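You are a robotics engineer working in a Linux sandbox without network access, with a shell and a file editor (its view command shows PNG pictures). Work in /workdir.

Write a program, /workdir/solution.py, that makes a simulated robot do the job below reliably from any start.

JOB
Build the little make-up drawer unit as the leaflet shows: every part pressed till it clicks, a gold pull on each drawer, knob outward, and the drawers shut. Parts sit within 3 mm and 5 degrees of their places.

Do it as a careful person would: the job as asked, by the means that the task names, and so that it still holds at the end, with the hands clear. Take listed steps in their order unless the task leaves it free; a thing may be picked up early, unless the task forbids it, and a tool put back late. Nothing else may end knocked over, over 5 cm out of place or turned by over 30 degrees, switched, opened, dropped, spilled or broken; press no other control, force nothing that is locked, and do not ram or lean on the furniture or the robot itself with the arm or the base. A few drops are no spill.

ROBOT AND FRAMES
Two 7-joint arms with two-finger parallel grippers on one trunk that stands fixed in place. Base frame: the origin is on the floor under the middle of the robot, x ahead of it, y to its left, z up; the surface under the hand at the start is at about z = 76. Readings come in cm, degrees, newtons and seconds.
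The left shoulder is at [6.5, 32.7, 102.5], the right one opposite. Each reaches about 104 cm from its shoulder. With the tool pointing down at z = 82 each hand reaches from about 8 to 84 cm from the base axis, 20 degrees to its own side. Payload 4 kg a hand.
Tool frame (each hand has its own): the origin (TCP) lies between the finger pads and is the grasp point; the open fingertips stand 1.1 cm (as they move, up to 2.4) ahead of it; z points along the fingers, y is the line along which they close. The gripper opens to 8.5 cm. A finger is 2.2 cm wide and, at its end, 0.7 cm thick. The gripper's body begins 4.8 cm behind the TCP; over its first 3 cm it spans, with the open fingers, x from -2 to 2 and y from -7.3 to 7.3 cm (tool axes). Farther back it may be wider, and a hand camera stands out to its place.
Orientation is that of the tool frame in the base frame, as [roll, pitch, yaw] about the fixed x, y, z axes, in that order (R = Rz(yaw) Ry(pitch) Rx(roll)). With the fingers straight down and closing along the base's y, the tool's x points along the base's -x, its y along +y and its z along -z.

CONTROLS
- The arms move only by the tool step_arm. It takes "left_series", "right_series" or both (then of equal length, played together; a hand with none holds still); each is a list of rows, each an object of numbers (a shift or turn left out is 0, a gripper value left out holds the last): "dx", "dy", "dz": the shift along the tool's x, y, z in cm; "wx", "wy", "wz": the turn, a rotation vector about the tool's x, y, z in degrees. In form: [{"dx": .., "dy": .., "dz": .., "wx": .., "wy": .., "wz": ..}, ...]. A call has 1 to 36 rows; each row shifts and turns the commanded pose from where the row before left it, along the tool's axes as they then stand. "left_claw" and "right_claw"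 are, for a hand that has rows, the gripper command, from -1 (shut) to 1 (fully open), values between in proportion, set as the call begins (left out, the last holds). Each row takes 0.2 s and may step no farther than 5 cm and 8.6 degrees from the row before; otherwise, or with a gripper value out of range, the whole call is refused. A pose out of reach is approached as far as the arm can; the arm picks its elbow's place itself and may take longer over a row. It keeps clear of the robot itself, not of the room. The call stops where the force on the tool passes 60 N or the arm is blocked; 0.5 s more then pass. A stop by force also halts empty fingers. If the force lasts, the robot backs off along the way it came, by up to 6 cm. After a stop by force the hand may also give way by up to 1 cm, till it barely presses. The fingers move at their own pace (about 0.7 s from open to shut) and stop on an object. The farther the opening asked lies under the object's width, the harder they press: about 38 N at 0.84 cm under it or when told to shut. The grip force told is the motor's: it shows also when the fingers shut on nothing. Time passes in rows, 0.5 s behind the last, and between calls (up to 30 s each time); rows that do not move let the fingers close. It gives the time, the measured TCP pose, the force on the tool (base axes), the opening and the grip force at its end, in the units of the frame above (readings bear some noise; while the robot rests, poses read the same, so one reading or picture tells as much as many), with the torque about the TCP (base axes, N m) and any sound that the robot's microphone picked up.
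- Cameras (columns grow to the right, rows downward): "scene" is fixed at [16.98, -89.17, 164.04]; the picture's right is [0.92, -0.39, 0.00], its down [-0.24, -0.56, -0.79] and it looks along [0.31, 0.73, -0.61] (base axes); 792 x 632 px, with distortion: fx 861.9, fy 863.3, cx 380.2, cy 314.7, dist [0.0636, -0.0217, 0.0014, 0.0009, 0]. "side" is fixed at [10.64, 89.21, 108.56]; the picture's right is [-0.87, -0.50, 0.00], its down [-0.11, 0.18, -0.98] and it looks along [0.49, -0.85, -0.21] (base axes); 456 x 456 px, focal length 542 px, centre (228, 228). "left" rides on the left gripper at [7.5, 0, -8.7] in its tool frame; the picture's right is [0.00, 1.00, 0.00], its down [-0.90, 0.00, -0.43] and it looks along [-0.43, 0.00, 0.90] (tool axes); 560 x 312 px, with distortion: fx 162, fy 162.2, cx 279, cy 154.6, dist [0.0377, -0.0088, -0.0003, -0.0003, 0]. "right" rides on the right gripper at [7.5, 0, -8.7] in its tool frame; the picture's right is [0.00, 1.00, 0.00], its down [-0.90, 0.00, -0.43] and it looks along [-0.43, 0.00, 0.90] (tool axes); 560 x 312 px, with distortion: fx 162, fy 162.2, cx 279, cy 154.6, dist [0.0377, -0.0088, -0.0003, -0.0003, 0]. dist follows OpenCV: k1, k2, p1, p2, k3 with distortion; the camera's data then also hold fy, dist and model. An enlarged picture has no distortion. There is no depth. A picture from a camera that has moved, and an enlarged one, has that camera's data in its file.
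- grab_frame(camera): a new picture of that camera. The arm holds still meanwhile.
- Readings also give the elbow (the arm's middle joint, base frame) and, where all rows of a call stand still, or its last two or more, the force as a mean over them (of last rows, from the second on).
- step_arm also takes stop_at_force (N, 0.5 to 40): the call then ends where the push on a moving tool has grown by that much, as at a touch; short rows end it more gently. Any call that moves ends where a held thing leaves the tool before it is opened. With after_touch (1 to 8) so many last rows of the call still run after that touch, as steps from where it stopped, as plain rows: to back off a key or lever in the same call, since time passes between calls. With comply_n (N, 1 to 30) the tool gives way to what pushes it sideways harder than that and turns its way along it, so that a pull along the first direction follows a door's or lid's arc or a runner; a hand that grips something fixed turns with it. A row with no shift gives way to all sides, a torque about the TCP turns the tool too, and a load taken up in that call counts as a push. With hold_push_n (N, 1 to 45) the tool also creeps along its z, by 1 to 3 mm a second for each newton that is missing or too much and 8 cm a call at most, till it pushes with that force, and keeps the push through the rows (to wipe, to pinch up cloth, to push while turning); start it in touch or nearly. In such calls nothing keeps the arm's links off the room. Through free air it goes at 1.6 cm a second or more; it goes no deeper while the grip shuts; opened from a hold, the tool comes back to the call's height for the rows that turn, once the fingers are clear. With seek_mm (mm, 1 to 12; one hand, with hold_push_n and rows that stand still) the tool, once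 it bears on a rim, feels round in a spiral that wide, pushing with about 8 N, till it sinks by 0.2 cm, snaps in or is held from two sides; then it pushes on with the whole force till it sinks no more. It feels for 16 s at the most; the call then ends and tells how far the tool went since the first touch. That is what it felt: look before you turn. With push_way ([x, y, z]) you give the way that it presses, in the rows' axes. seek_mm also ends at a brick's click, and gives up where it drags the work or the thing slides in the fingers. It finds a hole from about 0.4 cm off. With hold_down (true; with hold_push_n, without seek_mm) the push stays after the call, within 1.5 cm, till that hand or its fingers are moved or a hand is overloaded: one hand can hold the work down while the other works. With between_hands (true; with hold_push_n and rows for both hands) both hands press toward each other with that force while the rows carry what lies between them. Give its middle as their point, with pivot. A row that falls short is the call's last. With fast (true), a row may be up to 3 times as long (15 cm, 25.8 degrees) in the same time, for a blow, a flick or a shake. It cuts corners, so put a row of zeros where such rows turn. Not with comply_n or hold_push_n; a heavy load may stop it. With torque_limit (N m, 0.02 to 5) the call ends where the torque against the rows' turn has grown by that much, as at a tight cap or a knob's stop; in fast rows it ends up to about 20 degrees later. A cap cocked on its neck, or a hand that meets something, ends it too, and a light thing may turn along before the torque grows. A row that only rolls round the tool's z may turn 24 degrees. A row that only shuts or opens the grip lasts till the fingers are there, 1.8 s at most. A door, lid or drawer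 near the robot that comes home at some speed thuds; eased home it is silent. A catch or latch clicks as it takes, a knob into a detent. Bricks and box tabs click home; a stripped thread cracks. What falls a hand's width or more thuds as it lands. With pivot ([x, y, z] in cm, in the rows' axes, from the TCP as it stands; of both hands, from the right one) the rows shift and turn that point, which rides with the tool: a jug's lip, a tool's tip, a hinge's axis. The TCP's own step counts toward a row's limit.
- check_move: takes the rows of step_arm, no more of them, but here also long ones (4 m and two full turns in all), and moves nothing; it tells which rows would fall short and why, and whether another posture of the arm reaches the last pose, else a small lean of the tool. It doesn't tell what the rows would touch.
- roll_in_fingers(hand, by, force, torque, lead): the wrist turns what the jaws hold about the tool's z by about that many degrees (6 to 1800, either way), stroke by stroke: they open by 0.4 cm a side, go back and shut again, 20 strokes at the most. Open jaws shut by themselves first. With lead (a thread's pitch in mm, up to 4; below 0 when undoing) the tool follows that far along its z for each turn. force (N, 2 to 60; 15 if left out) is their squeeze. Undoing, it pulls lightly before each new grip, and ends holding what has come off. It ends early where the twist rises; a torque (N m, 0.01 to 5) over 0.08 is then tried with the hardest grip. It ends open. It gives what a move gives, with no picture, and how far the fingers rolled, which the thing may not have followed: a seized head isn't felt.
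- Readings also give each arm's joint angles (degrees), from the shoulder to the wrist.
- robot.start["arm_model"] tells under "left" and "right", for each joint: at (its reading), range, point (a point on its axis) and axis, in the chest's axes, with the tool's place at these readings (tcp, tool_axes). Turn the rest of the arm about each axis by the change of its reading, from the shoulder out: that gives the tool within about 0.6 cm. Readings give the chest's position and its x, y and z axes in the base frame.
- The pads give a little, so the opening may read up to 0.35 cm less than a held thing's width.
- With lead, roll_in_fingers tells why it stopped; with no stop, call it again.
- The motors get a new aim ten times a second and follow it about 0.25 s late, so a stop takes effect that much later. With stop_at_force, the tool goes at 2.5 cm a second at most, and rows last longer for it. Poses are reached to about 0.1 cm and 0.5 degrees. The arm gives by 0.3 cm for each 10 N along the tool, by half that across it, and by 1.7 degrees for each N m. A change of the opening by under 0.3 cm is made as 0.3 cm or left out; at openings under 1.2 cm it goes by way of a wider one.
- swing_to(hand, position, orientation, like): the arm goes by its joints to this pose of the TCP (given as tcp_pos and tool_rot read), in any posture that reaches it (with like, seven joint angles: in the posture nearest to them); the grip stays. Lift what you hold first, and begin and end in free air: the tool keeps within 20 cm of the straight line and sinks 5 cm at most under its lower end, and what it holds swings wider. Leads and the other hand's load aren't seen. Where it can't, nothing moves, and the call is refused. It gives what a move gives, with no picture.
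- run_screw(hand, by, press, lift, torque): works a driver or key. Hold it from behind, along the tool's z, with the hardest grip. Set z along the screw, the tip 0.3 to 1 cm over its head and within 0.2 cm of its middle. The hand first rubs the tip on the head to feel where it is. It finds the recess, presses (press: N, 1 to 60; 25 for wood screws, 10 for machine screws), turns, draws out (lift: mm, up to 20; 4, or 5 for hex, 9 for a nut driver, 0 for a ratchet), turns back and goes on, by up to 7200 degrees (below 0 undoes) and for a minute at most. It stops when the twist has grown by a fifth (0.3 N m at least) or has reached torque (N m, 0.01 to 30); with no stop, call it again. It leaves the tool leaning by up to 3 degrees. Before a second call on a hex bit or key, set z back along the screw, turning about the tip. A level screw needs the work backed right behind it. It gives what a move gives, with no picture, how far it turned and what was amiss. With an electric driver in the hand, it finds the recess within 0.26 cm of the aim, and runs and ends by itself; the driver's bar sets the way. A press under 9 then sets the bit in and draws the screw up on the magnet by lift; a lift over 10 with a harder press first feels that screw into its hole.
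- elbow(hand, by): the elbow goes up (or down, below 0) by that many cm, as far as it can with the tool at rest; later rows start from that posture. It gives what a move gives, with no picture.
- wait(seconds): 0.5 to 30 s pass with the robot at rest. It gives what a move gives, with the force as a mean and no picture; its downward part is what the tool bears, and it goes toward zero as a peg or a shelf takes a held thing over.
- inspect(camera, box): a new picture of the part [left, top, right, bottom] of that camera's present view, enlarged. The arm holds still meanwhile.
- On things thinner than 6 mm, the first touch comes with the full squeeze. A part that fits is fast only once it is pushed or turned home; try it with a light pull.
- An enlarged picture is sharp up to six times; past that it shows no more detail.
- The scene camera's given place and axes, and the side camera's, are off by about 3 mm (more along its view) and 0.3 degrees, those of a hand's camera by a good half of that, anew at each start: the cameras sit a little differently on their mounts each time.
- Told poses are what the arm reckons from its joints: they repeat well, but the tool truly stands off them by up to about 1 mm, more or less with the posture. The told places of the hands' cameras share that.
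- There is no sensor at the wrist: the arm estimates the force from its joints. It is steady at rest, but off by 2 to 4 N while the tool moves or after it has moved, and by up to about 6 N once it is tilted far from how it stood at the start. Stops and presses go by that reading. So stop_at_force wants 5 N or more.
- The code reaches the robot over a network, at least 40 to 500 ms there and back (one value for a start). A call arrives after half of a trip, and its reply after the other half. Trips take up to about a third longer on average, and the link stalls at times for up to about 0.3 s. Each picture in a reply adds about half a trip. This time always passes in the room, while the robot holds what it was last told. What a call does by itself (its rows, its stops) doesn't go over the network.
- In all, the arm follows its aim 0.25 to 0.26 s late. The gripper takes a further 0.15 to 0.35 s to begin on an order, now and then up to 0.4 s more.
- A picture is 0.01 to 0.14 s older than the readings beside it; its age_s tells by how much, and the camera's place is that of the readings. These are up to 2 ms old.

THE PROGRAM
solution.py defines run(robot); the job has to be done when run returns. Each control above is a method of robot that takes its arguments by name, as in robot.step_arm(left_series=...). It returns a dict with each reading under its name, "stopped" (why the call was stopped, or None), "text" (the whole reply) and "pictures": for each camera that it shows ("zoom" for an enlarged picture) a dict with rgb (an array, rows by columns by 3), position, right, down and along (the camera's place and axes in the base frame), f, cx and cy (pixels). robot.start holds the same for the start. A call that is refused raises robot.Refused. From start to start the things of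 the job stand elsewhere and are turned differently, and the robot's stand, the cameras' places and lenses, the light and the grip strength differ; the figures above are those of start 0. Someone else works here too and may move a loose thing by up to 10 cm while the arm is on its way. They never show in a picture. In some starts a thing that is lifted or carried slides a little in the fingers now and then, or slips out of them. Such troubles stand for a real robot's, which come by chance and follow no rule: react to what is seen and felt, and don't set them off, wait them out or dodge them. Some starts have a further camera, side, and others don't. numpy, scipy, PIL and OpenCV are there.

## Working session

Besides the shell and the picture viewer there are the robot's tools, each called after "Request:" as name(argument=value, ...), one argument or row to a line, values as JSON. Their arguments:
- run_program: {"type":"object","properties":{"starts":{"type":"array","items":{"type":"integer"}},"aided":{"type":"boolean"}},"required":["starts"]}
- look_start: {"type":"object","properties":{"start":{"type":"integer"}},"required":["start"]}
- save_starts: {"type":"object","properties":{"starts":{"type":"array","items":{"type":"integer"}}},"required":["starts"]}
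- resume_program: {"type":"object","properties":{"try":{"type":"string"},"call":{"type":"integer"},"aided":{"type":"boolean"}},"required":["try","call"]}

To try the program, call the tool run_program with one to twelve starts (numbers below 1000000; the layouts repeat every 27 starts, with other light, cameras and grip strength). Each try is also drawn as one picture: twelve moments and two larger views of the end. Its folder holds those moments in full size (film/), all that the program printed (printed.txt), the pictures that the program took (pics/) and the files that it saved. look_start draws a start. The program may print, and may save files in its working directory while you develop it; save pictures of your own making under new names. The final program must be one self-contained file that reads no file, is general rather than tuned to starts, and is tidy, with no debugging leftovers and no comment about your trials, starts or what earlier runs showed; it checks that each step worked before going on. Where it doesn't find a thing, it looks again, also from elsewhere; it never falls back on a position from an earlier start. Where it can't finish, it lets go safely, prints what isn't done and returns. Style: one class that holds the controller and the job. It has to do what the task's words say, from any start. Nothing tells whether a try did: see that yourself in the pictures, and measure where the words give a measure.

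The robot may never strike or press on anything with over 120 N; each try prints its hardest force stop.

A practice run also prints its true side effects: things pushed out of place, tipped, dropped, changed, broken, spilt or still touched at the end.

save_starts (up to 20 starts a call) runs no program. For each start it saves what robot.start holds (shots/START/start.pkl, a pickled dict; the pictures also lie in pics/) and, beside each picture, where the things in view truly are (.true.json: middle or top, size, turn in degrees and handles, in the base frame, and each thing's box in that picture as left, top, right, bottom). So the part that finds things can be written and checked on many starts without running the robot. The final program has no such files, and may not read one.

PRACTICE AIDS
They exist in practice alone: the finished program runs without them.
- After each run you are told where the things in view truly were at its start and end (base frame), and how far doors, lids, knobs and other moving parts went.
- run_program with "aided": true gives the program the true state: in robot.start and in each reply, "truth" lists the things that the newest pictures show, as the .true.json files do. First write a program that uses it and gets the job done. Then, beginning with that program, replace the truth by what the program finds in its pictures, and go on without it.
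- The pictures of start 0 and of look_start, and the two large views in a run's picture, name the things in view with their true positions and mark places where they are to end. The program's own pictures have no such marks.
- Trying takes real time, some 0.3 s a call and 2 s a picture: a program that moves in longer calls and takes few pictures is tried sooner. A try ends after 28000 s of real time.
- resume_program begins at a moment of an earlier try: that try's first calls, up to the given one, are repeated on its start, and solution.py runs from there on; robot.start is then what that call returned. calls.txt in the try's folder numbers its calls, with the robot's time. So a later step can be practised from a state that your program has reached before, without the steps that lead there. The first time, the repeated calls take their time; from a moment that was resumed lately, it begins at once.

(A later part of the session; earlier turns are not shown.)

```bash
cd /workdir && cat src/c_find.py && sed -n 1,400p src/d_ctrl.py
```

```text
# ---------------------------------------------------------------- finding parts from above

CELL = 0.2
PLAN = np.dstack(np.meshgrid(np.arange(36, 90, CELL), np.arange(-62, 62, CELL), indexing='ij'))
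RIM_HEIGHTS = {'plinth': 1.6, 'tray': 3.2, 'drawer': 3.0}


def laid_flat(view, z):
    """A view's tones as they lie on the level plane at z, and which cells of that plane the view takes in."""
    pixels = project(view, np.dstack([PLAN, np.full(PLAN.shape[:2], z)])).astype(np.float32)
    return (cv2.remap(view.tones, pixels, None, cv2.INTER_LINEAR, borderMode=cv2.BORDER_REPLICATE),
            ((pixels > 3) & (pixels < view.size - 4)).all(-1))


def overhead(views, z, feature):
    """The mean of a feature of the tones on the plane at z; the view from most nearly above counts most."""
    total = weight = 0
    for view in views:
        tones, inside = laid_flat(view, z)
        share = inside / np.sum((PLAN - view.eye[:2]) ** 2 + 15 ** 2, -1) ** 2
        total, weight = total + share * feature(tones), weight + share
    return total / np.maximum(weight, 1e-20)


def woodenness(tones):
    redness, yellowness = tones[..., 1], tones[..., 2]
    return (yellowness > 0.22) & (redness > 0.05) & (redness < 1.1 * yellowness)


def goldenness(tones):
    return tones[..., 2] - 0.5 * np.abs(tones[..., 1] - 0.2)


def edge_field(tones):
    """Edges as complex numbers: their length (0 to 1) tells the contrast, their angle twice the normal's."""
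    slopes = cv2.Sobel(tones, cv2.CV_32F, 0, 1, scale=1 / 8) + 1j * cv2.Sobel(tones, cv2.CV_32F, 1, 0, scale=1 / 8)
    field = np.sum(slopes ** 2, -1)
    return field / (np.abs(field) + 0.025 ** 2)


def peaks(scores, apart, count):
    """The cells of the highest local maxima."""
    cells = np.argwhere(scores == ndimage.maximum_filter(scores, int(2 * apart / CELL)))
    return [tuple(cell) for cell in cells[np.argsort(-scores[tuple(cells.T)])[:count]]]


def find_board(views, z):
    """The pose of the board's outline that takes in the most wood."""
    wood, best = overhead(views, z, woodenness).astype(np.float32), (-1, None)
    for yaw in range(-10, 11):
        kernel = np.zeros((241, 451), np.float32)
        corners = carry(turn(z=yaw), SHAPES['board'].corners)[:, 1::-1] / CELL + (225, 120)
        cv2.fillConvexPoly(kernel, cv2.convexHull(np.rint(corners).astype(np.int32)), 1)
        scores = cv2.filter2D(wood, -1, kernel, borderType=cv2.BORDER_CONSTANT)
        best = max(best, (scores.max(), shift(*PLAN[peaks(scores, 5, 1)[0]], z) @ turn(z=yaw)), key=lambda b: b[0])
    return best[1]


def find_rims(views, kind, z):
    """Poses, up to half a turn, at which the rim of a kind of part lies best on edges in the views."""
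    shape = SHAPES[kind]
    on_rim = np.abs(shape.points[:, 2] - RIM_HEIGHTS[kind]) + np.abs(shape.tangents[:, 2]) < 0.01
    field = ndimage.gaussian_filter(overhead(views, z + RIM_HEIGHTS[kind], edge_field), 0.15 / CELL).astype(np.complex64)
    yaws, scores = np.arange(-90, 90, 3), []
    for yaw in yaws:
        cells = np.rint(carry(turn(z=yaw), shape.points[on_rim])[:, :2] / CELL).astype(int) + 50
        along = carry(turn(z=yaw), shape.tangents[on_rim])
        kernel = np.zeros((101, 101), np.complex64)
        np.add.at(kernel, tuple(cells.T), -(along[:, 0] + 1j * along[:, 1]) ** 2)
        scores.append(sum(cv2.filter2D(part(field), -1, part(kernel)) for part in (np.real, np.imag)))
    best = np.argmax(scores, 0)
    return [shift(*PLAN[cell], z) @ turn(z=yaws[best[cell]]) for cell in peaks(np.max(scores, 0), 3, 14)]


def find_gold(views, z):
    """The places of the most golden spots. A pull may glare in one view, so the best view counts most."""
    maps = [ndimage.gaussian_filter(goldenness(tones) * inside, 0.6 / CELL)
            for tones, inside in (laid_flat(view, z + 0.8) for view in views)]
    scores = np.max(maps, 0) + ndimage.gaussian_filter(overhead(views, z + 0.8, goldenness), 0.6 / CELL) / 2
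    return [shift(*PLAN[cell], z + 0.8) for cell in peaks(scores, 1.6, 14)]


def resting_poses(spot, board):
    """The ways in which a pull may lie at a spot: on any face, on the board, on the table or tipped between them."""
    x, y, _ = carry(inverse(board), place_of(spot))
    inner = SHAPES['board'].bounds[:2, 1] - 1.5
    outward = np.append((x, y) - np.clip((x, y), -inner, inner), 0)
    out = np.linalg.norm(outward)
    grounds = ([shift(x, y)] * int(out < 2.2) + [shift(x, y, -0.9)] * int(out > 2.0)
               + [shift(x, y, -0.25) @ turn(*30 * np.cross((0, 0, 1), unit(outward)))] * int(0.8 < out < 3.2))
    faces = [(0.8, np.eye(4), 360), (1.2, turn(x=90), 360), (1.075, turn(y=90), 180), (1.075, turn(y=-90), 180)]
    return [shift(z=height) @ board @ ground @ turn(z=yaw) @ face
            for ground in grounds for height, face, circle in faces for yaw in range(0, circle, 20)]

# ---------------------------------------------------------------- the job

SIDE_SEATS = [shift(-0.6, 5.75, 0.6), shift(-0.6, -5.75, 0.6)]
BACK_SEAT = shift(4.55, 0, 0.6)
DRAWER_SEATS = [shift(-0.4, 0, z) for z in (1.6, 5.1, 8.6)]
PULL_SEAT = shift(-5.175, 0, 2.2)
TRAY_SEAT = shift(0, 0, 11.9)
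DIVIDER_SEAT = shift(0, 0, 1.3)

# How deep a part goes into its seat, the corner that goes in first, and the way that it is then drawn along.
JOINTS = {'side': Record(depth=1.0, corner=np.array([-4.5, 0, 0]), way=np.array([-1, 0, 0])),
          'back': Record(depth=1.0, corner=np.array([0, 6.0, 0]), way=np.array([0, 1, 0])),
          'tray': Record(depth=0.9, corner=np.array([-5.1, 0, 0]), way=np.array([1, 0, 0])),
          'divider': Record(depth=1.9, corner=np.array([5.15, 0, 0]), way=np.array([1, 0, 0])),
          'pull': Record(depth=1.6)}
SYMMETRIES = {'side': [HALF_TURN], 'back': [HALF_TURN], 'divider': [HALF_TURN], 'pull': [turn(x=180)]}

# In front of the plinth: where a drawer stands while it gets its pull, and the space that it needs to go in.
APRON = shift(-12.5)
APRON_SPACE = np.reshape([-21.5, -5.7, -6.5, 6.5, -1, 12], (1, 3, 2))
BACK_SPACE = np.reshape([4.6, 6.2, -21, 6.5, 2, 18], (1, 3, 2))

# The kit's board: how high it lies, and where its racks and the leaflet stand on it.
BOARD_HEIGHT = 76.9
RACKED = {'side 1': shift(6.2, -30.4), 'side 2': shift(6.2, -35.9), 'back': shift(7.8, -19.5),
          'divider': shift(-6.2, -33.5)}
FIXTURES = {'board': np.eye(4), 'table': shift(z=-0.9), 'leaflet': shift(13.15, 0, -0.9) @ turn(y=28)}
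SCATTERED = {'plinth': ['plinth'], 'drawer': ['drawer 1', 'drawer 2', 'drawer 3'], 'tray': ['tray'],
             'pull': ['pull 1', 'pull 2', 'pull 3']}
MOVABLE = ('drawer', 'tray', 'pull')

STIFFNESS = 14.0
LOOKING = turn(y=-15) @ HALF_TURN @ DOWN
READY_JOINTS = [-5, 15, -25, 95, 5, 70, -30]


class DrawerUnitBuilder:
    """Moves the two arms, keeps track of where the parts are, and builds the unit.

    One hand works at a time while the other waits beside the unit and lends its camera. A RuntimeError is a setback:
    the parts are looked for anew and the step is tried again.
    """

    def __init__(self, robot):
        self.robot = robot
        self.readings = dict(robot.start)
        self.lenses = {hand: robot.start['pictures'][hand] for hand in SIDES}
        self.aims = {hand: self.tool(hand) for hand in SIDES}
        self.parks = {hand: shift(38, 44 * side, 110) @ HALF_TURN @ DOWN for hand, side in SIDES.items()}
        self.mounts = {hand: np.zeros(3) for hand in SIDES}
        self.poses = {}
        self.fitted = {}
        self.hand = self.holder = self.load = self.grip = self.subject = self.origin = None
        self.width = 0.0
        self.clicked = False

    # ------------------------------------------------------------ what is where

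    def family(self, name):
        """A part and all that is fitted to it."""
        return [name] + [m for child, (base, _) in self.fitted.items() if base == name for m in self.family(child)]

    def root(self, name):
        return self.root(self.fitted[name][0]) if name in self.fitted else name

    def loose(self, *kinds):
        return [name for name in self.poses if kind_of(name) in kinds and name not in self.fitted]

    def put(self, name, pose):
        self.poses[name] = pose
        for child, (base, seat) in self.fitted.items():
            if base == name:
                self.put(child, pose @ seat)

    def attach(self, name, base, seat):
        self.fitted[name] = base, seat
        self.put(base, self.poses[base])

    def forget(self, name):
        for member in self.family(name):
            self.poses.pop(member, None)

    def bodies(self, name, pose):
        """The boxes and poses of a part's family, were the part at pose."""
        change = pose @ inverse(self.poses[name])
        return [(shape_of(member).boxes, change @ self.poses[member]) for member in self.family(name)]

    def things(self, without=()):
        return [(shape_of(name).boxes, pose) for name, pose in self.poses.items() if name not in without]

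    def outline(self, name):
        return np.vstack([carry(self.poses[member], shape_of(member).corners) for member in self.family(name)])

    # ------------------------------------------------------------ moving

    def call(self, control, **arguments):
        reply = getattr(self.robot, control)(**arguments)
        self.readings.update(reply)
        self.clicked |= any(line.startswith('heard') and 'snap' in line for line in reply['text'].splitlines())
        if self.load:
            self.put(self.load, self.tool(self.holder) @ self.grip)
        return reply

    def tool(self, hand=None):
        hand = hand or self.hand
        pose = shift(*self.readings[hand + '_tcp_pos'])
        pose[:3, :3] = Rotation.from_euler('xyz', self.readings[hand + '_tool_rot'], degrees=True).as_matrix()
        return pose

    def force(self):
        return np.array(self.readings[self.hand + '_ft_force'])

    def opening(self, hand=None):
        return self.readings[(hand or self.hand) + '_width']

    def path(self, goals, pace=4.0):
        """Poses in short steps through the goals, turning the way round that the wrist allows."""
        poses = [self.aims[self.hand]]
        twist = -SIDES[self.hand] * self.readings[self.hand + '_joint angles'][6]
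        for goal in goals:
            start = poses[-1]
            (lean0, heading0), (lean1, heading1) = lean_and_heading(start), lean_and_heading(goal)
            swing, new_twist = wrap(heading1 - heading0), posture(self.hand, goal)[2]
            distance, angle = gap_between(start, goal)
            if angle > 20 or distance > 20:
                swing += 360 * np.round((new_twist - twist - swing) / 360)
                twist = new_twist
            count = max(1, distance / pace, (abs(swing) + np.linalg.norm(lean1 - lean0)) / min(8.4, 4 * pace))
            for t in np.linspace(0, 1, int(np.ceil(count)) + 1)[1:]:
                poses.append(within_reach(self.hand, shift(*(place_of(start) * (1 - t) + place_of(goal) * t))
                                          @ turn(*(lean0 * (1 - t) + lean1 * t)) @ turn(z=heading0 + swing * t) @ DOWN))
        return poses

    def move(self, *goals, pace=4.0, opening=None, rest=1, **options):
        """Moves the hand through the goals and lets it settle for rest rows. Tells why it stopped short, if it did."""
        hand = self.hand
        poses = self.path(goals, pace)
        poses += poses[-1:] * rest
        if opening is not None:
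            options[hand + '_claw'] = float(np.clip(2 * opening / FULL_OPENING - 1, -1, 1))
        for first in range(0, len(poses) - 1, 36):
            part = poses[first:first + 37]
            steps = [inverse(a) @ b for a, b in zip(part, part[1:])]
            rows = [dict(zip(('dx', 'dy', 'dz', 'wx', 'wy', 'wz'), map(float, [*place_of(s), *rotvec_of(s)])))
                    for s in steps]
            reply = self.call('step_arm', **{hand + '_series': rows}, **options)
            short = reply['stopped'] or ('out of reach' in reply['text'] and 'out of reach')
            self.aims[hand] = self.tool() if short else part[-1]
            if self.holder == hand and (self.opening() < 0.5 * self.width or 'left the tool' in (short or '')):
                self.subject, self.load, self.holder = self.load, None, None
                raise RuntimeError(f'the {kind_of(self.subject)} slipped out of the fingers')
            if short:
                return short
        return None

    def go(self, *goals, **options):
        """A move that has to arrive."""
        short = self.move(*goals, **{'rest': 2, **options})
        if short:
            raise RuntimeError(f'the {self.hand} hand was stopped on its way ({short})')

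    def nudge(self, way, **options):
        return self.move(shift(*way) @ self.aims[self.hand], **{'pace': 0.4, **options})

    def resync(self):
        """In free air: takes up any large gap between the pose thought to be commanded and the measured one."""
        distance, angle = gap_between(self.aims[self.hand], self.tool())
        if distance > 0.2 or angle > 1:
            goal, self.aims[self.hand] = self.aims[self.hand], self.tool()
            self.move(goal, pace=1.5, rest=2)

    def creep(self, poses):
        """Brings the held part to each pose in turn, making up for what the joints' friction left of the step before."""
        lead, twist = np.zeros(3), np.zeros(3)
        for pose in poses:
            goal = pose @ inverse(self.grip)
            self.move(shift(*place_of(goal) + lead) @ turn(*twist) @ shift(*-place_of(goal)) @ goal, pace=0.5)
            lead += 0.8 * (place_of(goal) - place_of(self.tool()))
            twist += 0.7 * rotvec_of(goal @ inverse(self.tool()))
            self.note('creep', inverse(self.tool() @ self.grip) @ pose)

    def follow(self, start, *poses, pace=0.2):
        """Moves the held part on from start, where creeping has left it, with the same allowance for friction."""
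        hold = inverse(start) @ self.aims[self.hand]
        self.move(*(pose @ hold for pose in poses), pace=pace)
        self.note('follow', inverse(poses[-1]) @ self.poses[self.load], self.force())

    def travel(self, goal, opening=None):
        """Goes up, across and down to a pose, no higher than it takes to clear everything."""
        start, load = self.aims[self.hand], self.holder == self.hand and self.load
        boxes = hand_boxes(max(self.opening(), opening or 0))
        things = self.things(without=self.family(load) if load else ())

        def is_clear(tool):
            return room([(boxes, tool)], things) > 1.5 and not (load and room(self.bodies(load, tool @ self.grip), things) < 2.2)

        def routes():
            for height in np.arange(min(start[2, 3], goal[2, 3]), 125, 1.5):
                ends = [shift(z=max(0, height - end[2, 3])) @ end for end in (start, goal)]
                rise = len(self.path(ends[:1], 2.0))
                across = self.path(ends, 2.0)[rise - 1:]
                yield ends, across
                middle = across[len(across) // 2]
                aside = min(0, self.poses['board'][0, 3] - 6.5 - (middle @ self.grip)[0, 3]) if load else 0
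                if aside:
                    bent = [ends[0], shift(aside) @ middle, ends[1]]
                    yield bent, self.path(bent, 2.0)[rise - 1:]

        route = next((route for route, poses in routes() if all(map(is_clear, poses))), None)
        if route is None:
            raise RuntimeError(f'the {self.hand} hand finds no free way')
        self.go(*route, goal, pace=3.0 if load else 4.0, opening=opening)

    def park(self):
        self.travel(self.parks[self.hand], None if self.holder == self.hand else 0)

    def unwind(self):
        """Swings the arm to its parking pose, in the posture that leaves its joints the most play."""
        park = self.parks[self.hand]
        angles = Rotation.from_matrix(park[:3, :3]).as_euler('xyz', degrees=True)
        self.call('swing_to', hand=self.hand, position=place_of(park).tolist(), orientation=angles.tolist(),
                  like=READY_JOINTS)
        self.aims[self.hand] = park

    def use(self, hand):
        if self.hand not in (None, hand):
            self.park()
        self.hand = hand

    # ------------------------------------------------------------ looking

    def look(self, points, margin=1.0, hand=None):
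        """An enlarged picture from a hand's camera that shows the points with a margin round them."""
        hand = hand or self.hand
        tool, lens = self.tool(hand), self.lenses[hand]
        local = (carry(inverse(tool), points) - CAMERA_MOUNT) @ CAMERA_AXES.T
        depth = np.maximum(local[:, 2:], 1.0)
        flat = np.vstack([(local[:, :2] - margin) / depth, (local[:, :2] + margin) / depth]).clip(-2, 2)
        size = np.array(lens['rgb'].shape[1::-1], float)
        pixels = np.clip(lens['f'] * flat + (lens['cx'], lens['cy']), 0, size)
        half = size / 2 * np.clip(np.max(np.ptp(pixels, axis=0) / size), 1 / 6, 1)
        middle = np.clip((pixels.min(0) + pixels.max(0)) / 2, half, size - half)
        reply = self.call('inspect', camera=hand, box=[float(v) for v in (*(middle - half), *(middle + half))])
        picture = reply['pictures']['zoom']
        view = view_of(picture, tool[:3, :3] @ self.mounts[hand])
        mount = np.eye(4)
        mount[:3, :3] = view.axes.T @ CAMERA_AXES
        view.tool = shift(*picture['position']) @ mount @ shift(*-CAMERA_MOUNT)
        other = OTHER_HAND[hand]
        view.blockers = [(hand_boxes(self.opening(hand) + 0.1)[:6] + (-0.05, 0.05), view.tool),
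                         (hand_boxes(self.opening(other)) + (-0.1, 0.1), self.tool(other))]
        return view

    def look_at(self, name, margin=1.0, hand=None):
        return self.look(self.outline(name), margin, hand)

    def calibrate(self, station):
        """Finds how the camera sits on its mount, from where it sees the open fingers before changing backgrounds."""
        outline, views = pad_outline(), []
        for heading in (30, -25, 12):
            self.go(station @ turn(z=heading), opening=FULL_OPENING)
            view = self.look(carry(self.tool(), outline.points), 0.6)
            view.blockers = []
            views.append(moved(view, inverse(view.tool)))
        pose, share = fit(views, outline, np.eye(4), (0.2, 0.2, 0.2, 0, 0, 0))
        self.note('cal', self.hand, -place_of(pose), share)
        if share > 0.7:
            self.mounts[self.hand] = -place_of(pose)

    def measure(self, name, views, spread, pivot=None, tries=2000):
        """Fits a part, with all that is fitted to it, to the views, starting from where it is thought to be."""
        members, pose = self.family(name), self.poses[name]
        shape = joined([shape_of(m) for m in members], [inverse(pose) @ self.poses[m] for m in members])
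        found, share = fit(views, shape, pose, spread, pivot, self.things(without=(*members, *FIXTURES)), tries)
        frame = pose if pivot is None else pivot
        if tries >= 2000: self.note('measure', name, len(views), inverse(frame) @ found @ inverse(pose) @ frame, share)
        return found, share

    def correct(self, name, views, spread, pivot=None):
        """Takes over a part's measured pose."""
        pose, share = self.measure(name, views, spread, pivot)
        if share < 0.5:
            self.subject = name
            raise RuntimeError(f'the {kind_of(name)} is not where it was')
        self.put(name, pose)

    def sight(self, base, doubt=1.0, covered=False):
        """Measures the held part and its base with both hands' cameras; a covered base keeps its last measure."""
        name, watcher = self.load, OTHER_HAND[self.hand]
        margin = 0.6 + doubt / 2
        views = [self.look_at(name, margin)]
        if not covered:
            self.correct(base, [self.look_at(base, margin), *views], (0.2 * doubt, 0.2 * doubt, 0.08, 0.3, 0.3, doubt))
        seen, share = self.measure(base, [self.look_at(base, margin, watcher)], (0.25, 0.25, 0.25, 0.25, 0.25, 0.25))
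        if share > 0.5:
            views.append(moved(self.look_at(name, margin, watcher), self.poses[base] @ inverse(seen)))
        self.correct(name, views, (0.2 * doubt, 0.04, 0.2 * doubt, 0.5, 1.2 * doubt, 0.4), self.tool() @ shift(z=1.4))
        self.grip = inverse(self.tool()) @ self.poses[name]

    # ------------------------------------------------------------ finding the parts

    def ready_arms(self):
        for self.hand in SIDES:
            self.unwind()
        for hand, side in SIDES.items():
            self.use(hand)
            self.calibrate(shift(50, 24 * side, 108) @ LOOKING)

    def overview(self, middle, depth, variant):
        """Pictures from above of the strip that runs left and right of middle; each variant from other places."""
        views = []
        for hand in sorted(SIDES, key=lambda h: h != self.hand):
            self.use(hand)
            for y in SIDES[hand] * np.array([10, 31]) + (0, 7, -7)[variant]:
                self.travel(middle @ shift(-9 - 2 * variant, y, 31) @ LOOKING)
                views.append(self.look(carry(middle, [(-depth / 2, y, 0), (depth / 2, y, 0)]), 0))
        return views

    def find_fixtures(self, variant):
        """Finds the board, and with it the racks, the panels in them and the leaflet."""
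        views = self.overview(shift(60, 0, BOARD_HEIGHT), 48, variant)
        board, share = fit(views, SHAPES['board'], find_board(views, BOARD_HEIGHT), (0.4, 0.4, 0.1, 0, 0, 0.5))
        self.note('board', board, share)
        if share < 0.3:
            return
        self.poses.update({name: board @ place for name, place in {**FIXTURES, **RACKED}.items()})
        self.poses.update({'rack ' + name: self.poses[name] @ turn(z=90 * (name == 'back')) for name in RACKED})
        self.parks = {hand: board @ shift(-24, 38 * side, 27) @ turn(z=70 * side) @ HALF_TURN @ DOWN
                      for hand, side in SIDES.items()}

    def close_views(self, spot, radius, variant):
        """Two pictures of a spot from nearby."""
        x, y, _ = place_of(spot)
        self.use(OTHER_HAND[self.holder] if self.holder else 'left' if y > self.poses['board'][1, 3] - 8 else 'right')
        views = []
        for way in (-1, 1):
            self.travel(shift(min(x, 76) - 9 + (0, 3, -3)[variant] * way, y + 7 * way, BOARD_HEIGHT + 22) @ LOOKING)
            views.append(self.look([place_of(spot)], radius))
        return views

    def examine(self, names, spot, variant):
        """Looks closely whether one of the named parts lies at a spot, and how. If so, its pose is kept."""
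        kind = kind_of(names[0])
        views = self.close_views(spot, 3.2 if kind == 'pull' else 8.5, variant)
        if kind == 'pull':
            starts, spread = resting_poses(spot, self.poses['board']), (0.3, 0.3, 0.2, 4, 4, 6)
        else:
            starts, spread = [spot, spot @ HALF_TURN], (0.3, 0.3, 0.25, 3, 3, 1.5)

        def trial(name, start, tries):
            self.put(name, start)
            pose, share = self.measure(name, views, spread, shift(*place_of(start)), tries)
            self.forget(name)
            return share + 0.04 * (len(self.family(name)) - 1), name, pose

        rough = [trial(name, start, 500) for name in {len(self.family(n)): n for n in names}.values() for start in starts]
        rough.sort(key=lambda t: -t[0])
        fine = sorted((trial(name, pose, 1500) for _, name, pose in rough[:6]), key=lambda t: -t[0])
        share, name, pose = fine[0]
        self.note('examined', name, spot, pose, share, [round(float(t[0]), 2) for t in fine if gap_between(t[2], pose)[1] > 20])
        if share > 0.66 and room([(shape_of(name).boxes, pose)], self.things(without=FIXTURES)) > -0.4:
            self.put(name, pose)

    def find_scattered(self, variant):
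        """Checks that the loose parts lie where they were, and looks for those that do not. Gives the missing ones."""
        board = self.poses['board']
        views = self.overview(board, 38, variant)
        spots = {kind: find_gold(views, board[2, 3]) if kind == 'pull' else find_rims(views, kind, board[2, 3])
                 for kind, names in SCATTERED.items() if set(names) - set(self.fitted)}
        for name in self.loose(*SCATTERED):
            kind, pose = kind_of(name), self.poses[name]
            if kind == 'plinth' and len(self.family(name)) > 1:
                self.correct(name, views, (0.5, 0.5, 0.05, 0.1, 0.1, 2))
            elif not any(np.linalg.norm((pose - spot)[:2, 3]) < 1 and
                         (kind == 'pull' or abs(wrap(2 * (yaw_of(pose) - yaw_of(spot)))) < 12) for spot in spots[kind]):
                self.note('lost', name)
                self.forget(name)

        def missing(kind):
            return [name for name in SCATTERED[kind] if name not in self.poses]

        for kind in spots:
            near = (spot for spot in spots[kind] if (np.abs((spot - board)[:2, 3]) < (21, 51)).all())
            free = (spot for spot in near if room([(SHAPES[kind].bounds[None], spot)], self.things(FIXTURES)) > -0.9)
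            for spot in itertools.islice(free, len(missing(kind)) + 3):
                if missing(kind):
                    self.examine(missing(kind), spot, variant)
        return [name for kind in spots for name in missing(kind)]

    def survey(self):
        for variant in range(3):
            if 'board' not in self.poses:
                self.find_fixtures(variant)
            missing = self.find_scattered(variant) if 'board' in self.poses else ['board']
            if not missing:
                return
        raise RuntimeError(f'a {kind_of(missing[0])} is not to be found')

    # ------------------------------------------------------------ grasping
```

```bash
cd /workdir && sed -n 401,763p src/d_ctrl.py; cat dev/rec.py dev/mk.sh dev/e5.py dev/e6.py dev/show.py dev/tools.py
```

```text
    def choose_grasp(self, name, targets, grasps=None):
        """The best way to take a part from where it is to one of the targets, or None."""
        pose = self.poses[name]
        ends = list(itertools.product(targets, (np.eye(4), *SYMMETRIES.get(kind_of(name), ()))))
        top = max((p[2, 3] for p in (pose, *targets))) + 4.5

        def effort_at(hand, part, grasp):
            return sum(effort(hand, shift(z=z - part[2, 3]) @ part @ grasp.pose) for z in (part[2, 3], top)) / 2

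        options = []
        for grasp, hand in itertools.product(grasps or GRASPS[kind_of(name)], SIDES):
            cost = grasp.cost + effort_at(hand, pose, grasp) + 0.5 * (hand != self.hand)
            for rank, (target, symmetry) in enumerate(ends if cost < np.inf else ()):
                total = cost + effort_at(hand, target @ symmetry, grasp) + 0.02 * rank
                if total < np.inf:
                    options.append(Record(cost=total, hand=hand, grasp=grasp, target=target, symmetry=symmetry))
        idle = {hand: [(hand_boxes(0) + (-4, 4), self.parks[OTHER_HAND[hand]])] for hand in SIDES}
        everything, others = self.things(), self.things(without=self.family(name))
        best, rooms = None, {}
        for option in sorted(options, key=lambda o: o.cost):
            if best and option.cost > best.cost:
                break
            grasp, key, end = option.grasp, (id(option.grasp), option.hand), option.target @ option.symmetry
            if key not in rooms:
                rooms[key] = [hand_room(pose @ grasp.pose, grasp.width, play, everything + idle[option.hand])
                              for play in (0.9, 0.55)]
            if max(rooms[key]) > 0.05:
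                end_room = hand_room(end @ grasp.pose, grasp.width, 0.55,
                                     others + self.bodies(name, end) + idle[option.hand])
                option.play = 0.9 if rooms[key][0] > 0.19 else 0.55
                option.cost += 20 * (max(0, 0.2 - max(rooms[key])) + max(0, 0.2 - end_room)) + 2 * (0.9 - option.play)
                if end_room > 0.05 and (not best or option.cost < best.cost):
                    best = option
        return best

    def approach(self, name, plan):
        """Brings the hand near to its grasp and measures the part from there. Gives the pose of the grasp."""
        grasp, self.subject, self.width = plan.grasp, name, plan.grasp.width
        self.note('PLAN', name, plan.hand, plan.cost, plan.play, grasp.pose)
        self.use(plan.hand)
        self.travel(self.poses[name] @ grasp.pose @ shift(z=-4.5), grasp.width and grasp.width + 2 * plan.play)
        self.correct(self.root(name), [self.look_at(self.root(name))], (0.3, 0.3, 0.1, 0.7, 0.7, 2))
        return self.poses[name] @ grasp.pose

    def pick(self, name, plan):
        grasp, tool = plan.grasp, self.approach(name, plan)
        self.go(tool @ shift(z=-3), tool, pace=1.0, stop_at_force=12)
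        slip = inverse(self.tool()) @ tool
        self.move(opening=0, rest=5)
        if not -0.2 < self.opening() - grasp.width < 0.3:
            raise RuntimeError(f'the fingers missed the {kind_of(name)}')
        self.grip = shift(slip[0, 3], 0, slip[2, 3]) @ turn(y=rotvec_of(slip)[1]) @ inverse(plan.symmetry @ grasp.pose)
        self.origin = self.poses[name] = self.poses[name] @ inverse(plan.symmetry)
        self.load, self.holder = name, self.hand
        self.go(shift(z=2.6) @ self.aims[self.hand], pace=1.0)

    def let_go(self):
        self.load = self.holder = None
        self.move(opening=self.width + 1.1, rest=4)
        self.move(self.aims[self.hand] @ shift(z=-4.5), pace=1.5, rest=2)
        self.resync()

    def set_down(self, target):
        name = self.load
        self.travel(shift(z=3) @ target @ inverse(self.grip))
        pose, share = self.measure(name, [self.look_at(name)], (0.4, 0.04, 0.4, 0.5, 3, 0.4), self.tool() @ shift(z=1.4))
        if share > 0.5:
            self.grip = inverse(self.tool()) @ pose
        goal = target @ inverse(self.grip)
        self.move(shift(z=1.5) @ goal, shift(z=0.4) @ goal, shift(z=-0.15) @ goal, pace=0.5, stop_at_force=10)
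        self.let_go()
        self.put(name, target)

    # ------------------------------------------------------------ making room

    def free_places(self, name, spaces):
        """A few level places on the board for a part, the roomiest and nearest first."""
        shape, board = shape_of(name), self.poses['board']
        things = [(shape_of(n).bounds[None], p) for n, p in self.poses.items()
                  if n not in (*self.family(name), 'board', 'table')] + list(spaces)
        places = []
        for x, y, yaw in itertools.product(np.arange(-10.5, 11, 1.5), np.arange(-37.5, 38, 1.5), (0, 90)):
            place = shift(x, y, -shape.bounds[2, 0]) @ turn(z=yaw)
            if (np.abs(carry(place, 0.85 * shape.corners)) < SHAPES['board'].bounds[:, 1] + (-0.5, -0.5, 99)).all():
                gap = room([(shape.bounds[None], board @ place)], things)
                if gap > 0.7:
                    distance = gap_between(board @ place, self.poses[name])[0]
                    places.append((distance / 20 + yaw / 200 - min(gap, 3), board @ place))
        return [place for _, place in sorted(places, key=lambda p: p[0])[:12]]

    def plan_for(self, name, targets, grasps=None, spaces=()):
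        """A way to take a part to one of the targets. If there is none, the part or a neighbour is moved first."""
        for _ in range(3):
            plan = self.choose_grasp(name, targets, grasps)
            if plan:
                return plan
            near = [n for n in self.loose(*MOVABLE) if n not in self.family(name)]
            near.sort(key=lambda n: room(self.bodies(n, self.poses[n]), self.bodies(name, self.poses[name])))
            keep_clear = [*spaces, (shape_of(name).bounds[None] + (-3, 3), self.poses[name])]
            keep_clear += [(shape_of(name).bounds[None], target) for target in targets[:1]]
            movable = [name] * (name in self.loose(*MOVABLE)) + near[:2]
            if not any(self.put_aside(n, keep_clear) for n in movable):
                break
        raise RuntimeError(f'the {kind_of(name)} cannot be taken')

    def put_aside(self, name, spaces):
        """Moves a part to a free place outside the spaces, if it can be taken."""
        places = self.free_places(name, spaces)
        if kind_of(name) == 'pull':
            places = [place @ turn(z=yaw) for yaw in (0, 45, -45, 90, -90, 180) for place in places[:2]]
        plan = self.choose_grasp(name, places)
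        if plan:
            self.pick(name, plan)
            self.set_down(plan.target)
        return bool(plan)

    def clear(self, boxes, without=()):
        """Takes the loose parts out of a space that is given in the plinth's frame."""
        space = [(boxes, self.poses['plinth'])]
        for _ in range(8):
            inside = [n for n in self.loose(*MOVABLE) if n not in without
                      and room(self.bodies(n, self.poses[n]), space) < 0]
            if not inside:
                return
            if not any(self.put_aside(name, space) for name in inside):
                name = inside[0]
                plan = self.plan_for(name, self.free_places(name, space), spaces=space)
                self.pick(name, plan)
                self.set_down(plan.target)
        raise RuntimeError('there is no room beside the plinth')

    # ------------------------------------------------------------ fitting

    def height_over(self, pose):
        """How far the hand stands above where it would be with the held part at pose."""
        return self.tool()[2, 3] - (pose @ inverse(self.grip))[2, 3]

    def hook_in(self, seat, joint):
        """Dips one corner of the held part into its slot, draws it to the slot's end and lets the rest down."""
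        axis = np.cross((0, 0, 1), unit(joint.corner))
        across = np.cross((0, 0, 1), joint.way)
        full_tilt = np.degrees(0.325 / np.linalg.norm(joint.corner))

        def pose(height, along=-0.3, tilt=1.0, aside=0.0):
            return (seat @ shift(*joint.corner + along * joint.way + aside * across + (0, 0, joint.depth + height))
                    @ turn(*tilt * full_tilt * axis) @ shift(*-joint.corner))

        self.creep([pose(height) for height in (1.0, 0.7, 0.45, 0.25)])
        dipped = pose(-0.4)
        self.follow(pose(0.25), dipped)
        for aside in (0.15, 0.3):
            if self.height_over(dipped) > 0.18:
                self.follow(dipped, pose(-0.4, aside=aside), pose(-0.4, aside=-aside), dipped, pace=0.1)
        if self.height_over(dipped) > 0.22:
            return False
        sunk = pose(-joint.depth, 0.1, 0)
        self.follow(dipped, pose(-0.4, 0.1), pose(-0.55, 0.2, 0.4), pose(-0.6, 0.15, 0), sunk, pace=0.15)
        return self.height_over(seat) < 0.5

    def feel_in(self, seat, joint):
        """Lowers the held part straight into its seat, feeling round for the way in if it meets the rim."""
        self.creep([shift(z=joint.depth + height) @ seat for height in (1.0, 0.7, 0.45, 0.25)])
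        calm = self.force()
        self.nudge([0, 0, -0.85], pace=0.3)
        if self.height_over(seat) > joint.depth - 0.3:
            self.move(self.tool(), pace=0.5)
            self.move(rest=10, hold_push_n=15, seek_mm=3, push_way=(-self.tool()[2, :3]).tolist())
            self.aims[self.hand] = shift(z=-max(0, (self.force() - calm)[2]) / STIFFNESS) @ self.tool()
        return self.height_over(seat) < joint.depth - 0.3

    def press(self, limit, calm):
        """Presses straight down, harder and harder, till something clicks; then eases off."""
        for _ in range(int(limit / 4)):
            push = self.force() - calm
            if self.clicked or push[2] > limit:
                break
            self.nudge([*0.03 * push[:2], -0.45])
        self.note('pressed', self.force() - calm, self.clicked)
        self.move(self.tool(), pace=0.5)

    def mount(self, base, seat):
        """Puts the held part, which hovers near its seat in base, into that seat and presses it till it clicks."""
        name, root = self.load, self.root(base)
        joint, is_tray = JOINTS[kind_of(name)], name == 'tray'
        self.clicked = False

        def over(height):
            return shift(z=joint.depth + height) @ self.poses[base] @ seat @ inverse(self.grip)

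        for _ in range(5):
            if is_tray:
                self.go(shift(*1.7 * (self.poses[name] - self.tool())[:2, 3]) @ over(3), pace=2.0)
            self.sight(root, doubt=3)
            self.go(*[over(3)] * is_tray, over(1.3), pace=1.0)
            self.sight(root, covered=is_tray)
            calm = self.force()
            entered = (self.feel_in if kind_of(name) == 'pull' else self.hook_in)(self.poses[base] @ seat, joint)
            if entered:
                self.press(6 if is_tray else 42, calm)
            if self.clicked or entered and is_tray:
                break
            self.go(shift(z=joint.depth + 2) @ self.tool(), pace=1.0)
            self.resync()
        else:
            raise RuntimeError(f'the {kind_of(name)} does not go into its seat')
        self.note('MOUNTED', name, inverse(self.poses[base] @ seat) @ self.poses[name])
        self.let_go()
        self.attach(name, base, seat)
        self.correct(root, [self.look_at(root)], (0.25, 0.25, 0.05, 0.2, 0.2, 1.5))

    def fit_part(self, name, base, seat):
        if name in self.fitted:
            return
        if name == 'back' and not self.load:
            self.clear(BACK_SPACE)
        if not self.load:
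            self.pick(name, self.plan_for(name, [self.poses[base] @ seat]))
        self.use(self.holder)
        over = shift(z=JOINTS[kind_of(name)].depth + 3) @ self.poses[base] @ seat @ inverse(self.grip)
        if name == 'back':
            behind = shift(*0.8 * self.poses[base][:3, 0]) @ over
            self.travel(shift(*-14.5 * self.poses[base][:3, 1]) @ behind)
            self.go(behind, pace=2.0)
        else:
            self.travel(over)
        self.mount(base, seat)

    def fit_tray(self):
        """Sets the tray on the panels and presses it home in its middle, where it cannot tip."""
        self.fit_part('tray', 'plinth', TRAY_SEAT)
        if not self.clicked:
            tool = self.approach('tray', self.plan_for('tray', [self.poses['tray']], TRAY_POKES))
            self.go(tool, pace=1.5)
            calm = self.force()
            self.nudge([0, 0, -1.0])
            self.press(45, calm)
            self.go(tool, tool @ shift(z=-4.5), pace=1.5)
            self.resync()
        if not self.clicked:
            raise RuntimeError('the tray does not click')

    # ------------------------------------------------------------ the drawers

    def slide_in(self, name, seat):
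        """Takes a drawer by its knob and slides it into the unit."""
        def pose(out):
            return self.poses['plinth'] @ seat @ shift(-out, 0, 0.13)

        self.pick(name, self.plan_for(name, [pose(0)], KNOB_GRASPS))
        self.go(pose(12.5) @ inverse(self.grip), pace=2.0)
        for _ in range(4):
            self.sight('plinth', doubt=3)
            self.go(pose(11) @ inverse(self.grip), pace=1.0)
            self.sight('plinth')
            self.creep([pose(out) for out in (10.7, 10.3, 10, 9.7)])
            self.follow(pose(9.7), pose(8.5), pace=0.3)
            self.sight('plinth', doubt=2)
            if (inverse(pose(0)) @ self.poses[name])[0, 3] > -9.0:
                break
            self.nudge(-3 * self.poses['plinth'][:3, 0], pace=1.0)
        else:
            raise RuntimeError('the drawer does not go in')
        self.go(pose(7) @ inverse(self.grip), pose(1.5) @ inverse(self.grip), pace=0.8)
        self.sight('plinth')
        self.creep([pose(out) @ shift(z=-0.08) for out in (0.9, 0.4, -0.1)])
        self.let_go()
        self.attach(name, 'plinth', seat)

    def stands_out(self, name):
        """How far a drawer stands out of the unit, as both hands see it from beside it."""
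        self.park()
        gaps = []
        for hand in SIDES:
            view = self.look_at('plinth', hand=hand)
            seen = self.measure('plinth', [view], (0.3, 0.3, 0.25, 0.2, 0.2, 1))[0]
            pose, share = self.measure(name, [moved(view, self.poses['plinth'] @ inverse(seen))], (0.5, 0, 0, 0, 0, 0))
            gaps.append((share, -(inverse(self.poses[name]) @ pose)[0, 3]))
        self.note('gaps', name, gaps)
        return np.average([gap for _, gap in gaps], weights=[share ** 4 + 1e-6 for share, _ in gaps])

    def shut(self, name):
        """Checks that a drawer is shut, and pushes it with the fingertips if it is not."""
        for _ in range(3):
            if self.stands_out(name) < 0.15:
                return
            tool = self.approach(name, self.plan_for(name, [self.poses[name]], DRAWER_POKES))
            self.go(tool, pace=1.5)
            self.nudge(2.15 * self.poses[name][:3, 0], pace=0.3, rest=2)
            self.go(tool, tool @ shift(z=-3), pace=1.0)
        raise RuntimeError('a drawer does not shut')

    def fit_drawer(self, seat):
        """Stands a drawer in front of the plinth, gives it a pull and slides it in."""
        name = next((n for n, (_, place) in self.fitted.items() if place is seat), None)
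        if not name:
            apron = level(self.poses['plinth']) @ APRON
            name = min(self.loose('drawer'), key=lambda n: (-len(self.family(n)), gap_between(self.poses[n], apron)[0]))
            self.clear(APRON_SPACE, without=[name])
            distance, angle = gap_between(self.poses[name], apron)
            if distance > 1 or angle > 6:
                self.pick(name, self.plan_for(name, [apron], spaces=[(APRON_SPACE, self.poses['plinth'])]))
                self.set_down(apron)
            if len(self.family(name)) == 1:
                pulls = sorted(self.loose('pull'), key=lambda n: gap_between(self.poses[n], apron)[0])
                ready = (n for n in pulls if self.choose_grasp(n, [self.poses[name] @ PULL_SEAT]))
                self.fit_part(next(ready, pulls[0]), name, PULL_SEAT)
            self.slide_in(name, seat)
        self.shut(name)

    # ------------------------------------------------------------ the whole job

    def recover(self, kinds=MOVABLE):
        """After a setback: puts a held part of the given kinds back, backs off, and doubts the part concerned."""
        self.aims[self.hand] = self.tool()
        if self.load and kind_of(self.load) in kinds:
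            self.use(self.holder)
            name = self.load
            if kind_of(name) == 'drawer' and room(self.bodies(name, self.poses[name]), self.things(self.family(name))) < 0.5:
                self.go(shift(self.origin[0, 3] - self.poses[name][0, 3]) @ self.tool(), pace=1.0)
            self.set_down(self.origin)
            self.forget(name)
        elif not self.load:
            self.let_go()
        if self.subject in self.loose(*MOVABLE):
            self.forget(self.subject)

    def carry_out(self, step, look_first):
        """Tries a step till it has worked. Tells what kept it from working, if it never did."""
        for attempt in range(5):
            try:
                if attempt:
                    self.recover()
                if attempt or look_first:
                    self.survey()
                step()
                return None
            except (RuntimeError, self.robot.Refused) as setback:
                trouble = str(setback)
                self.note('SETBACK', trouble)
        return trouble

    def build(self):
        steps = [('left side panel', partial(self.fit_part, 'side 1', 'plinth', SIDE_SEATS[0]), True),
                 ('right side panel', partial(self.fit_part, 'side 2', 'plinth', SIDE_SEATS[1]), False),
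                 ('back panel', partial(self.fit_part, 'back', 'plinth', BACK_SEAT), False),
                 *((f'{storey} drawer', partial(self.fit_drawer, seat), True)
                   for storey, seat in zip(('bottom', 'middle', 'top'), DRAWER_SEATS)),
                 ('top tray', self.fit_tray, True),
                 ('divider', partial(self.fit_part, 'divider', 'tray', DIVIDER_SEAT), False),
                 ('shutting the drawers', lambda: [self.shut(name) for name in SCATTERED['drawer']], False)]
        self.ready_arms()
        for done, (label, step, look_first) in enumerate(steps):
            self.tag = label
            trouble = self.carry_out(step, look_first)
            if trouble:
                print(f'Stopped: {trouble}. Not done:', ', '.join(step[0] for step in steps[done:]))
                self.recover(kinds=SHAPES)
                break
        self.park()

    def note(self, *a):
        pass


import pickle as _pk, time as _tm
np.set_printoptions(precision=2,suppress=True,linewidth=200)
def P6(p): return np.array([*place_of(p),*rotvec_of(p)])
class Dev(DrawerUnitBuilder):
    tag=''
    def __init__(s, robot):
        s.log=open('log.txt','w',buffering=1); s.nv=0; s.nc=0
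        super().__init__(robot); s.truth=list(robot.start.get('truth') or [])
    def say(s,*a): print(*[P6(x) if isinstance(x,np.ndarray) and x.shape==(4,4) else round(x,2) if isinstance(x,float) else x for x in a],file=s.log)
    note=say
    def call(s,control,**k):
        r=super().call(control,**k); s.nc+=1; h=s.hand
        if control!='inspect' and h:
            extra=[l for l in r['text'].split('\n') if l and not l.startswith(('time','left_','right_','chest','left joints','right joints','stopped'))]
            o={a:b for a,b in k.items() if 'series' not in a and control=='step_arm'}
            s.say(f"  #{s.nc} {h[0]} t={r['time']} n={len(k.get(h+'_series',[]))} {o or ''} p={r[h+'_tcp_pos']} r={r[h+'_tool_rot']} F={r[h+'_ft_force']} w={r[h+'_width']} q={np.round(r[h+'_joint angles']).astype(int).tolist()}", (r['stopped'] or '')[:120], extra or '')
        return r
    def look(s, points, margin=1.0, hand=None):
        v=super().look(points, margin, hand); hand=hand or s.hand
        d={a:b for a,b in vars(v).items() if a!='tones'}; d.update(tag=s.tag,hand=hand,worker=s.hand,told=s.tool(hand),opening=s.opening(hand),truth=s.readings.get('truth'),poses=dict(s.poses),load=s.load,grip=s.grip,bases={k:v[0] for k,v in s.fitted.items()})
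        _pk.dump(d,open('v%03d.pkl'%s.nv,'wb')); s.say(f'  #{s.nc} view {s.nv} {hand[0]} {s.tag}'); s.nv+=1; return v

def run(robot):
    import traceback
    b=Dev(robot)
    try: main(b)
    except Exception: b.say(traceback.format_exc()); print('EXC')
#!/bin/bash
# usage: mk.sh experiment.py
cd /workdir; cat src/[a-y]*.py dev/rec.py $1 > solution.py; python3 -m py_compile solution.py

def main(b):
    b.tag='cal'; b.ready_arms(); b.tag='survey'; t=_tm.process_time(); b.survey(); b.say('cpu',_tm.process_time()-t)
    for n,p in b.poses.items(): b.say('POSE',n,p)
    _pk.dump(b.poses,open('poses.pkl','wb'))

def main(b):
    b.tag='cal'; b.build(); b.tag='end'
    for h in SIDES: b.look_at('plinth',hand=h)
    b.say('DONE',_tm.process_time())
"""show.py RUN_DIR views... : overlay of believed poses"""
from tools import *
g=src('a','b'); globals().update({k:v for k,v in g.items() if not k.startswith('__')})
ims=[]
for spec in sys.argv[1:]:
    if not spec.lstrip('-').isdigit(): d='/workdir/runs/'+spec; vs=views(d,None,g); continue
    v=vs[int(spec)]
    im=v.rgb.copy()
    for n,p in v.poses.items():
        if n.split()[0] in('table','leaflet','rack'): continue
        oth=[(shape_of(m).boxes,q) for m,q in v.poses.items() if m!=n and m.split()[0] not in('table','leaflet','board','rack')]
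        try: _,px,_=seen_edges(v,shape_of(n),p,oth)
        except Exception: continue
        for u in px: cv2.circle(im,tuple(int(x) for x in np.round(u*8)),5,(0,255,0) if n==v.load else (0,90,255),-1,cv2.LINE_AA,3)
    cv2.putText(im,f'{d[-7:]} {spec} {v.tag}',(4,14),0,0.45,(255,0,0)); ims.append(im)
sheet(ims,3 if len(ims)>4 else 2)
import sys; sys.path.insert(0,'/workdir/dev')
from base import *
def load(f): return pickle.load(open(f,'rb'))
def rectify(p, o, ux, uy, ext, res=0.015, grid=1.0):
    """plane image: columns along ux, rows along uy; ext=(u0,u1,v0,v1)"""
    u = np.arange(ext[0],ext[1],res); v = np.arange(ext[2],ext[3],res)
    U,V = np.meshgrid(u,v)
    X = np.array(o,float)+U[...,None]*np.array(ux,float)+V[...,None]*np.array(uy,float)
    q = project(p, X.reshape(-1,3)).reshape(*U.shape,2).astype(np.float32)
    im = cv2.remap(p['rgb'], q[...,0], q[...,1], cv2.INTER_CUBIC)
    return im,u,v
def gridded(im,u,v,grid=1.0):
    im=im.copy()
    for g in np.arange(np.ceil(u[0]/grid)*grid,u[-1],grid):
        i=int(round((g-u[0])/(u[1]-u[0]))); im[::6,i]=(0,255,255); cv2.putText(im,'%g'%g,(i+2,12),0,0.4,(255,255,0))
    for g in np.arange(np.ceil(v[0]/grid)*grid,v[-1],grid):
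        i=int(round((g-v[0])/(v[1]-v[0]))); im[i,::6]=(0,255,255); cv2.putText(im,'%g'%g,(2,i-2),0,0.4,(255,255,0))
    return im
def edges(prof,u,thr=1.5):
    from scipy.ndimage import gaussian_filter1d
    g=np.linalg.norm(gaussian_filter1d(prof.astype(float),1.2,axis=0,order=1),axis=-1)
    return [(round(float(u[i]),3),round(float(g[i]),1)) for i in range(1,len(g)-1) if g[i]>thr and g[i]>=g[i-1] and g[i]>g[i+1]]
def save(f,im): cv2.imwrite(f,im[...,::-1])

def src(*names):
    import glob
    g={}
    for f in sorted(glob.glob('/workdir/src/*.py')):
        if not names or f.split('/')[-1][0] in names: exec(compile(open(f).read(),f,'exec'),g)
    return g
def draw(g,view,items,k=2,im=None):
    im=cv2.resize(view.rgb,None,fx=k,fy=k,interpolation=cv2.INTER_CUBIC) if im is None else im
    for shape,pose,col in items:
        _,px,_=g['seen_edges'](view,shape,pose)
        for u in px: cv2.circle(im,tuple(int(v) for v in np.round(((u+.5)*k-.5)*8)),6,col,-1,cv2.LINE_AA,3)
    return im
def views(d,tag=None,g=None):
    import glob,types
    out=[]
    for f in sorted(glob.glob(d+'/v[0-9]*.pkl')):
        v=load(f)
        if tag and not v['tag'].startswith(tag): continue
        if g is not None:
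            w=g['view_of'](dict(rgb=v['rgb'],position=v['eye'],right=v['axes'][0],down=v['axes'][1],along=v['axes'][2],f=v['f'],cx=v['centre'][0],cy=v['centre'][1]))
            v={**vars(w),**v}
        v=types.SimpleNamespace(**v); v.file=f; out.append(v)
    return out
def sheet(ims,n,f='/workdir/view/a.png'):
    H=max(i.shape[0] for i in ims); W=max(i.shape[1] for i in ims)
    ims=[np.pad(i,((0,H-i.shape[0]),(0,W-i.shape[1]),(0,0))) for i in ims]
    ims+= [ims[0]*0]*(-len(ims)%n)
    save(f,np.vstack([np.hstack(ims[i:i+n]) for i in range(0,len(ims),n)]))
def things(s):
    import json,glob
    th={}
    for f in sorted(glob.glob(f'/workdir/shots/{s%27}/pics/*.true.json')):
        for t in json.load(open(f))['things']: th[(t['name'],tuple(t['centre']))]=t
    return list(th.values())
```

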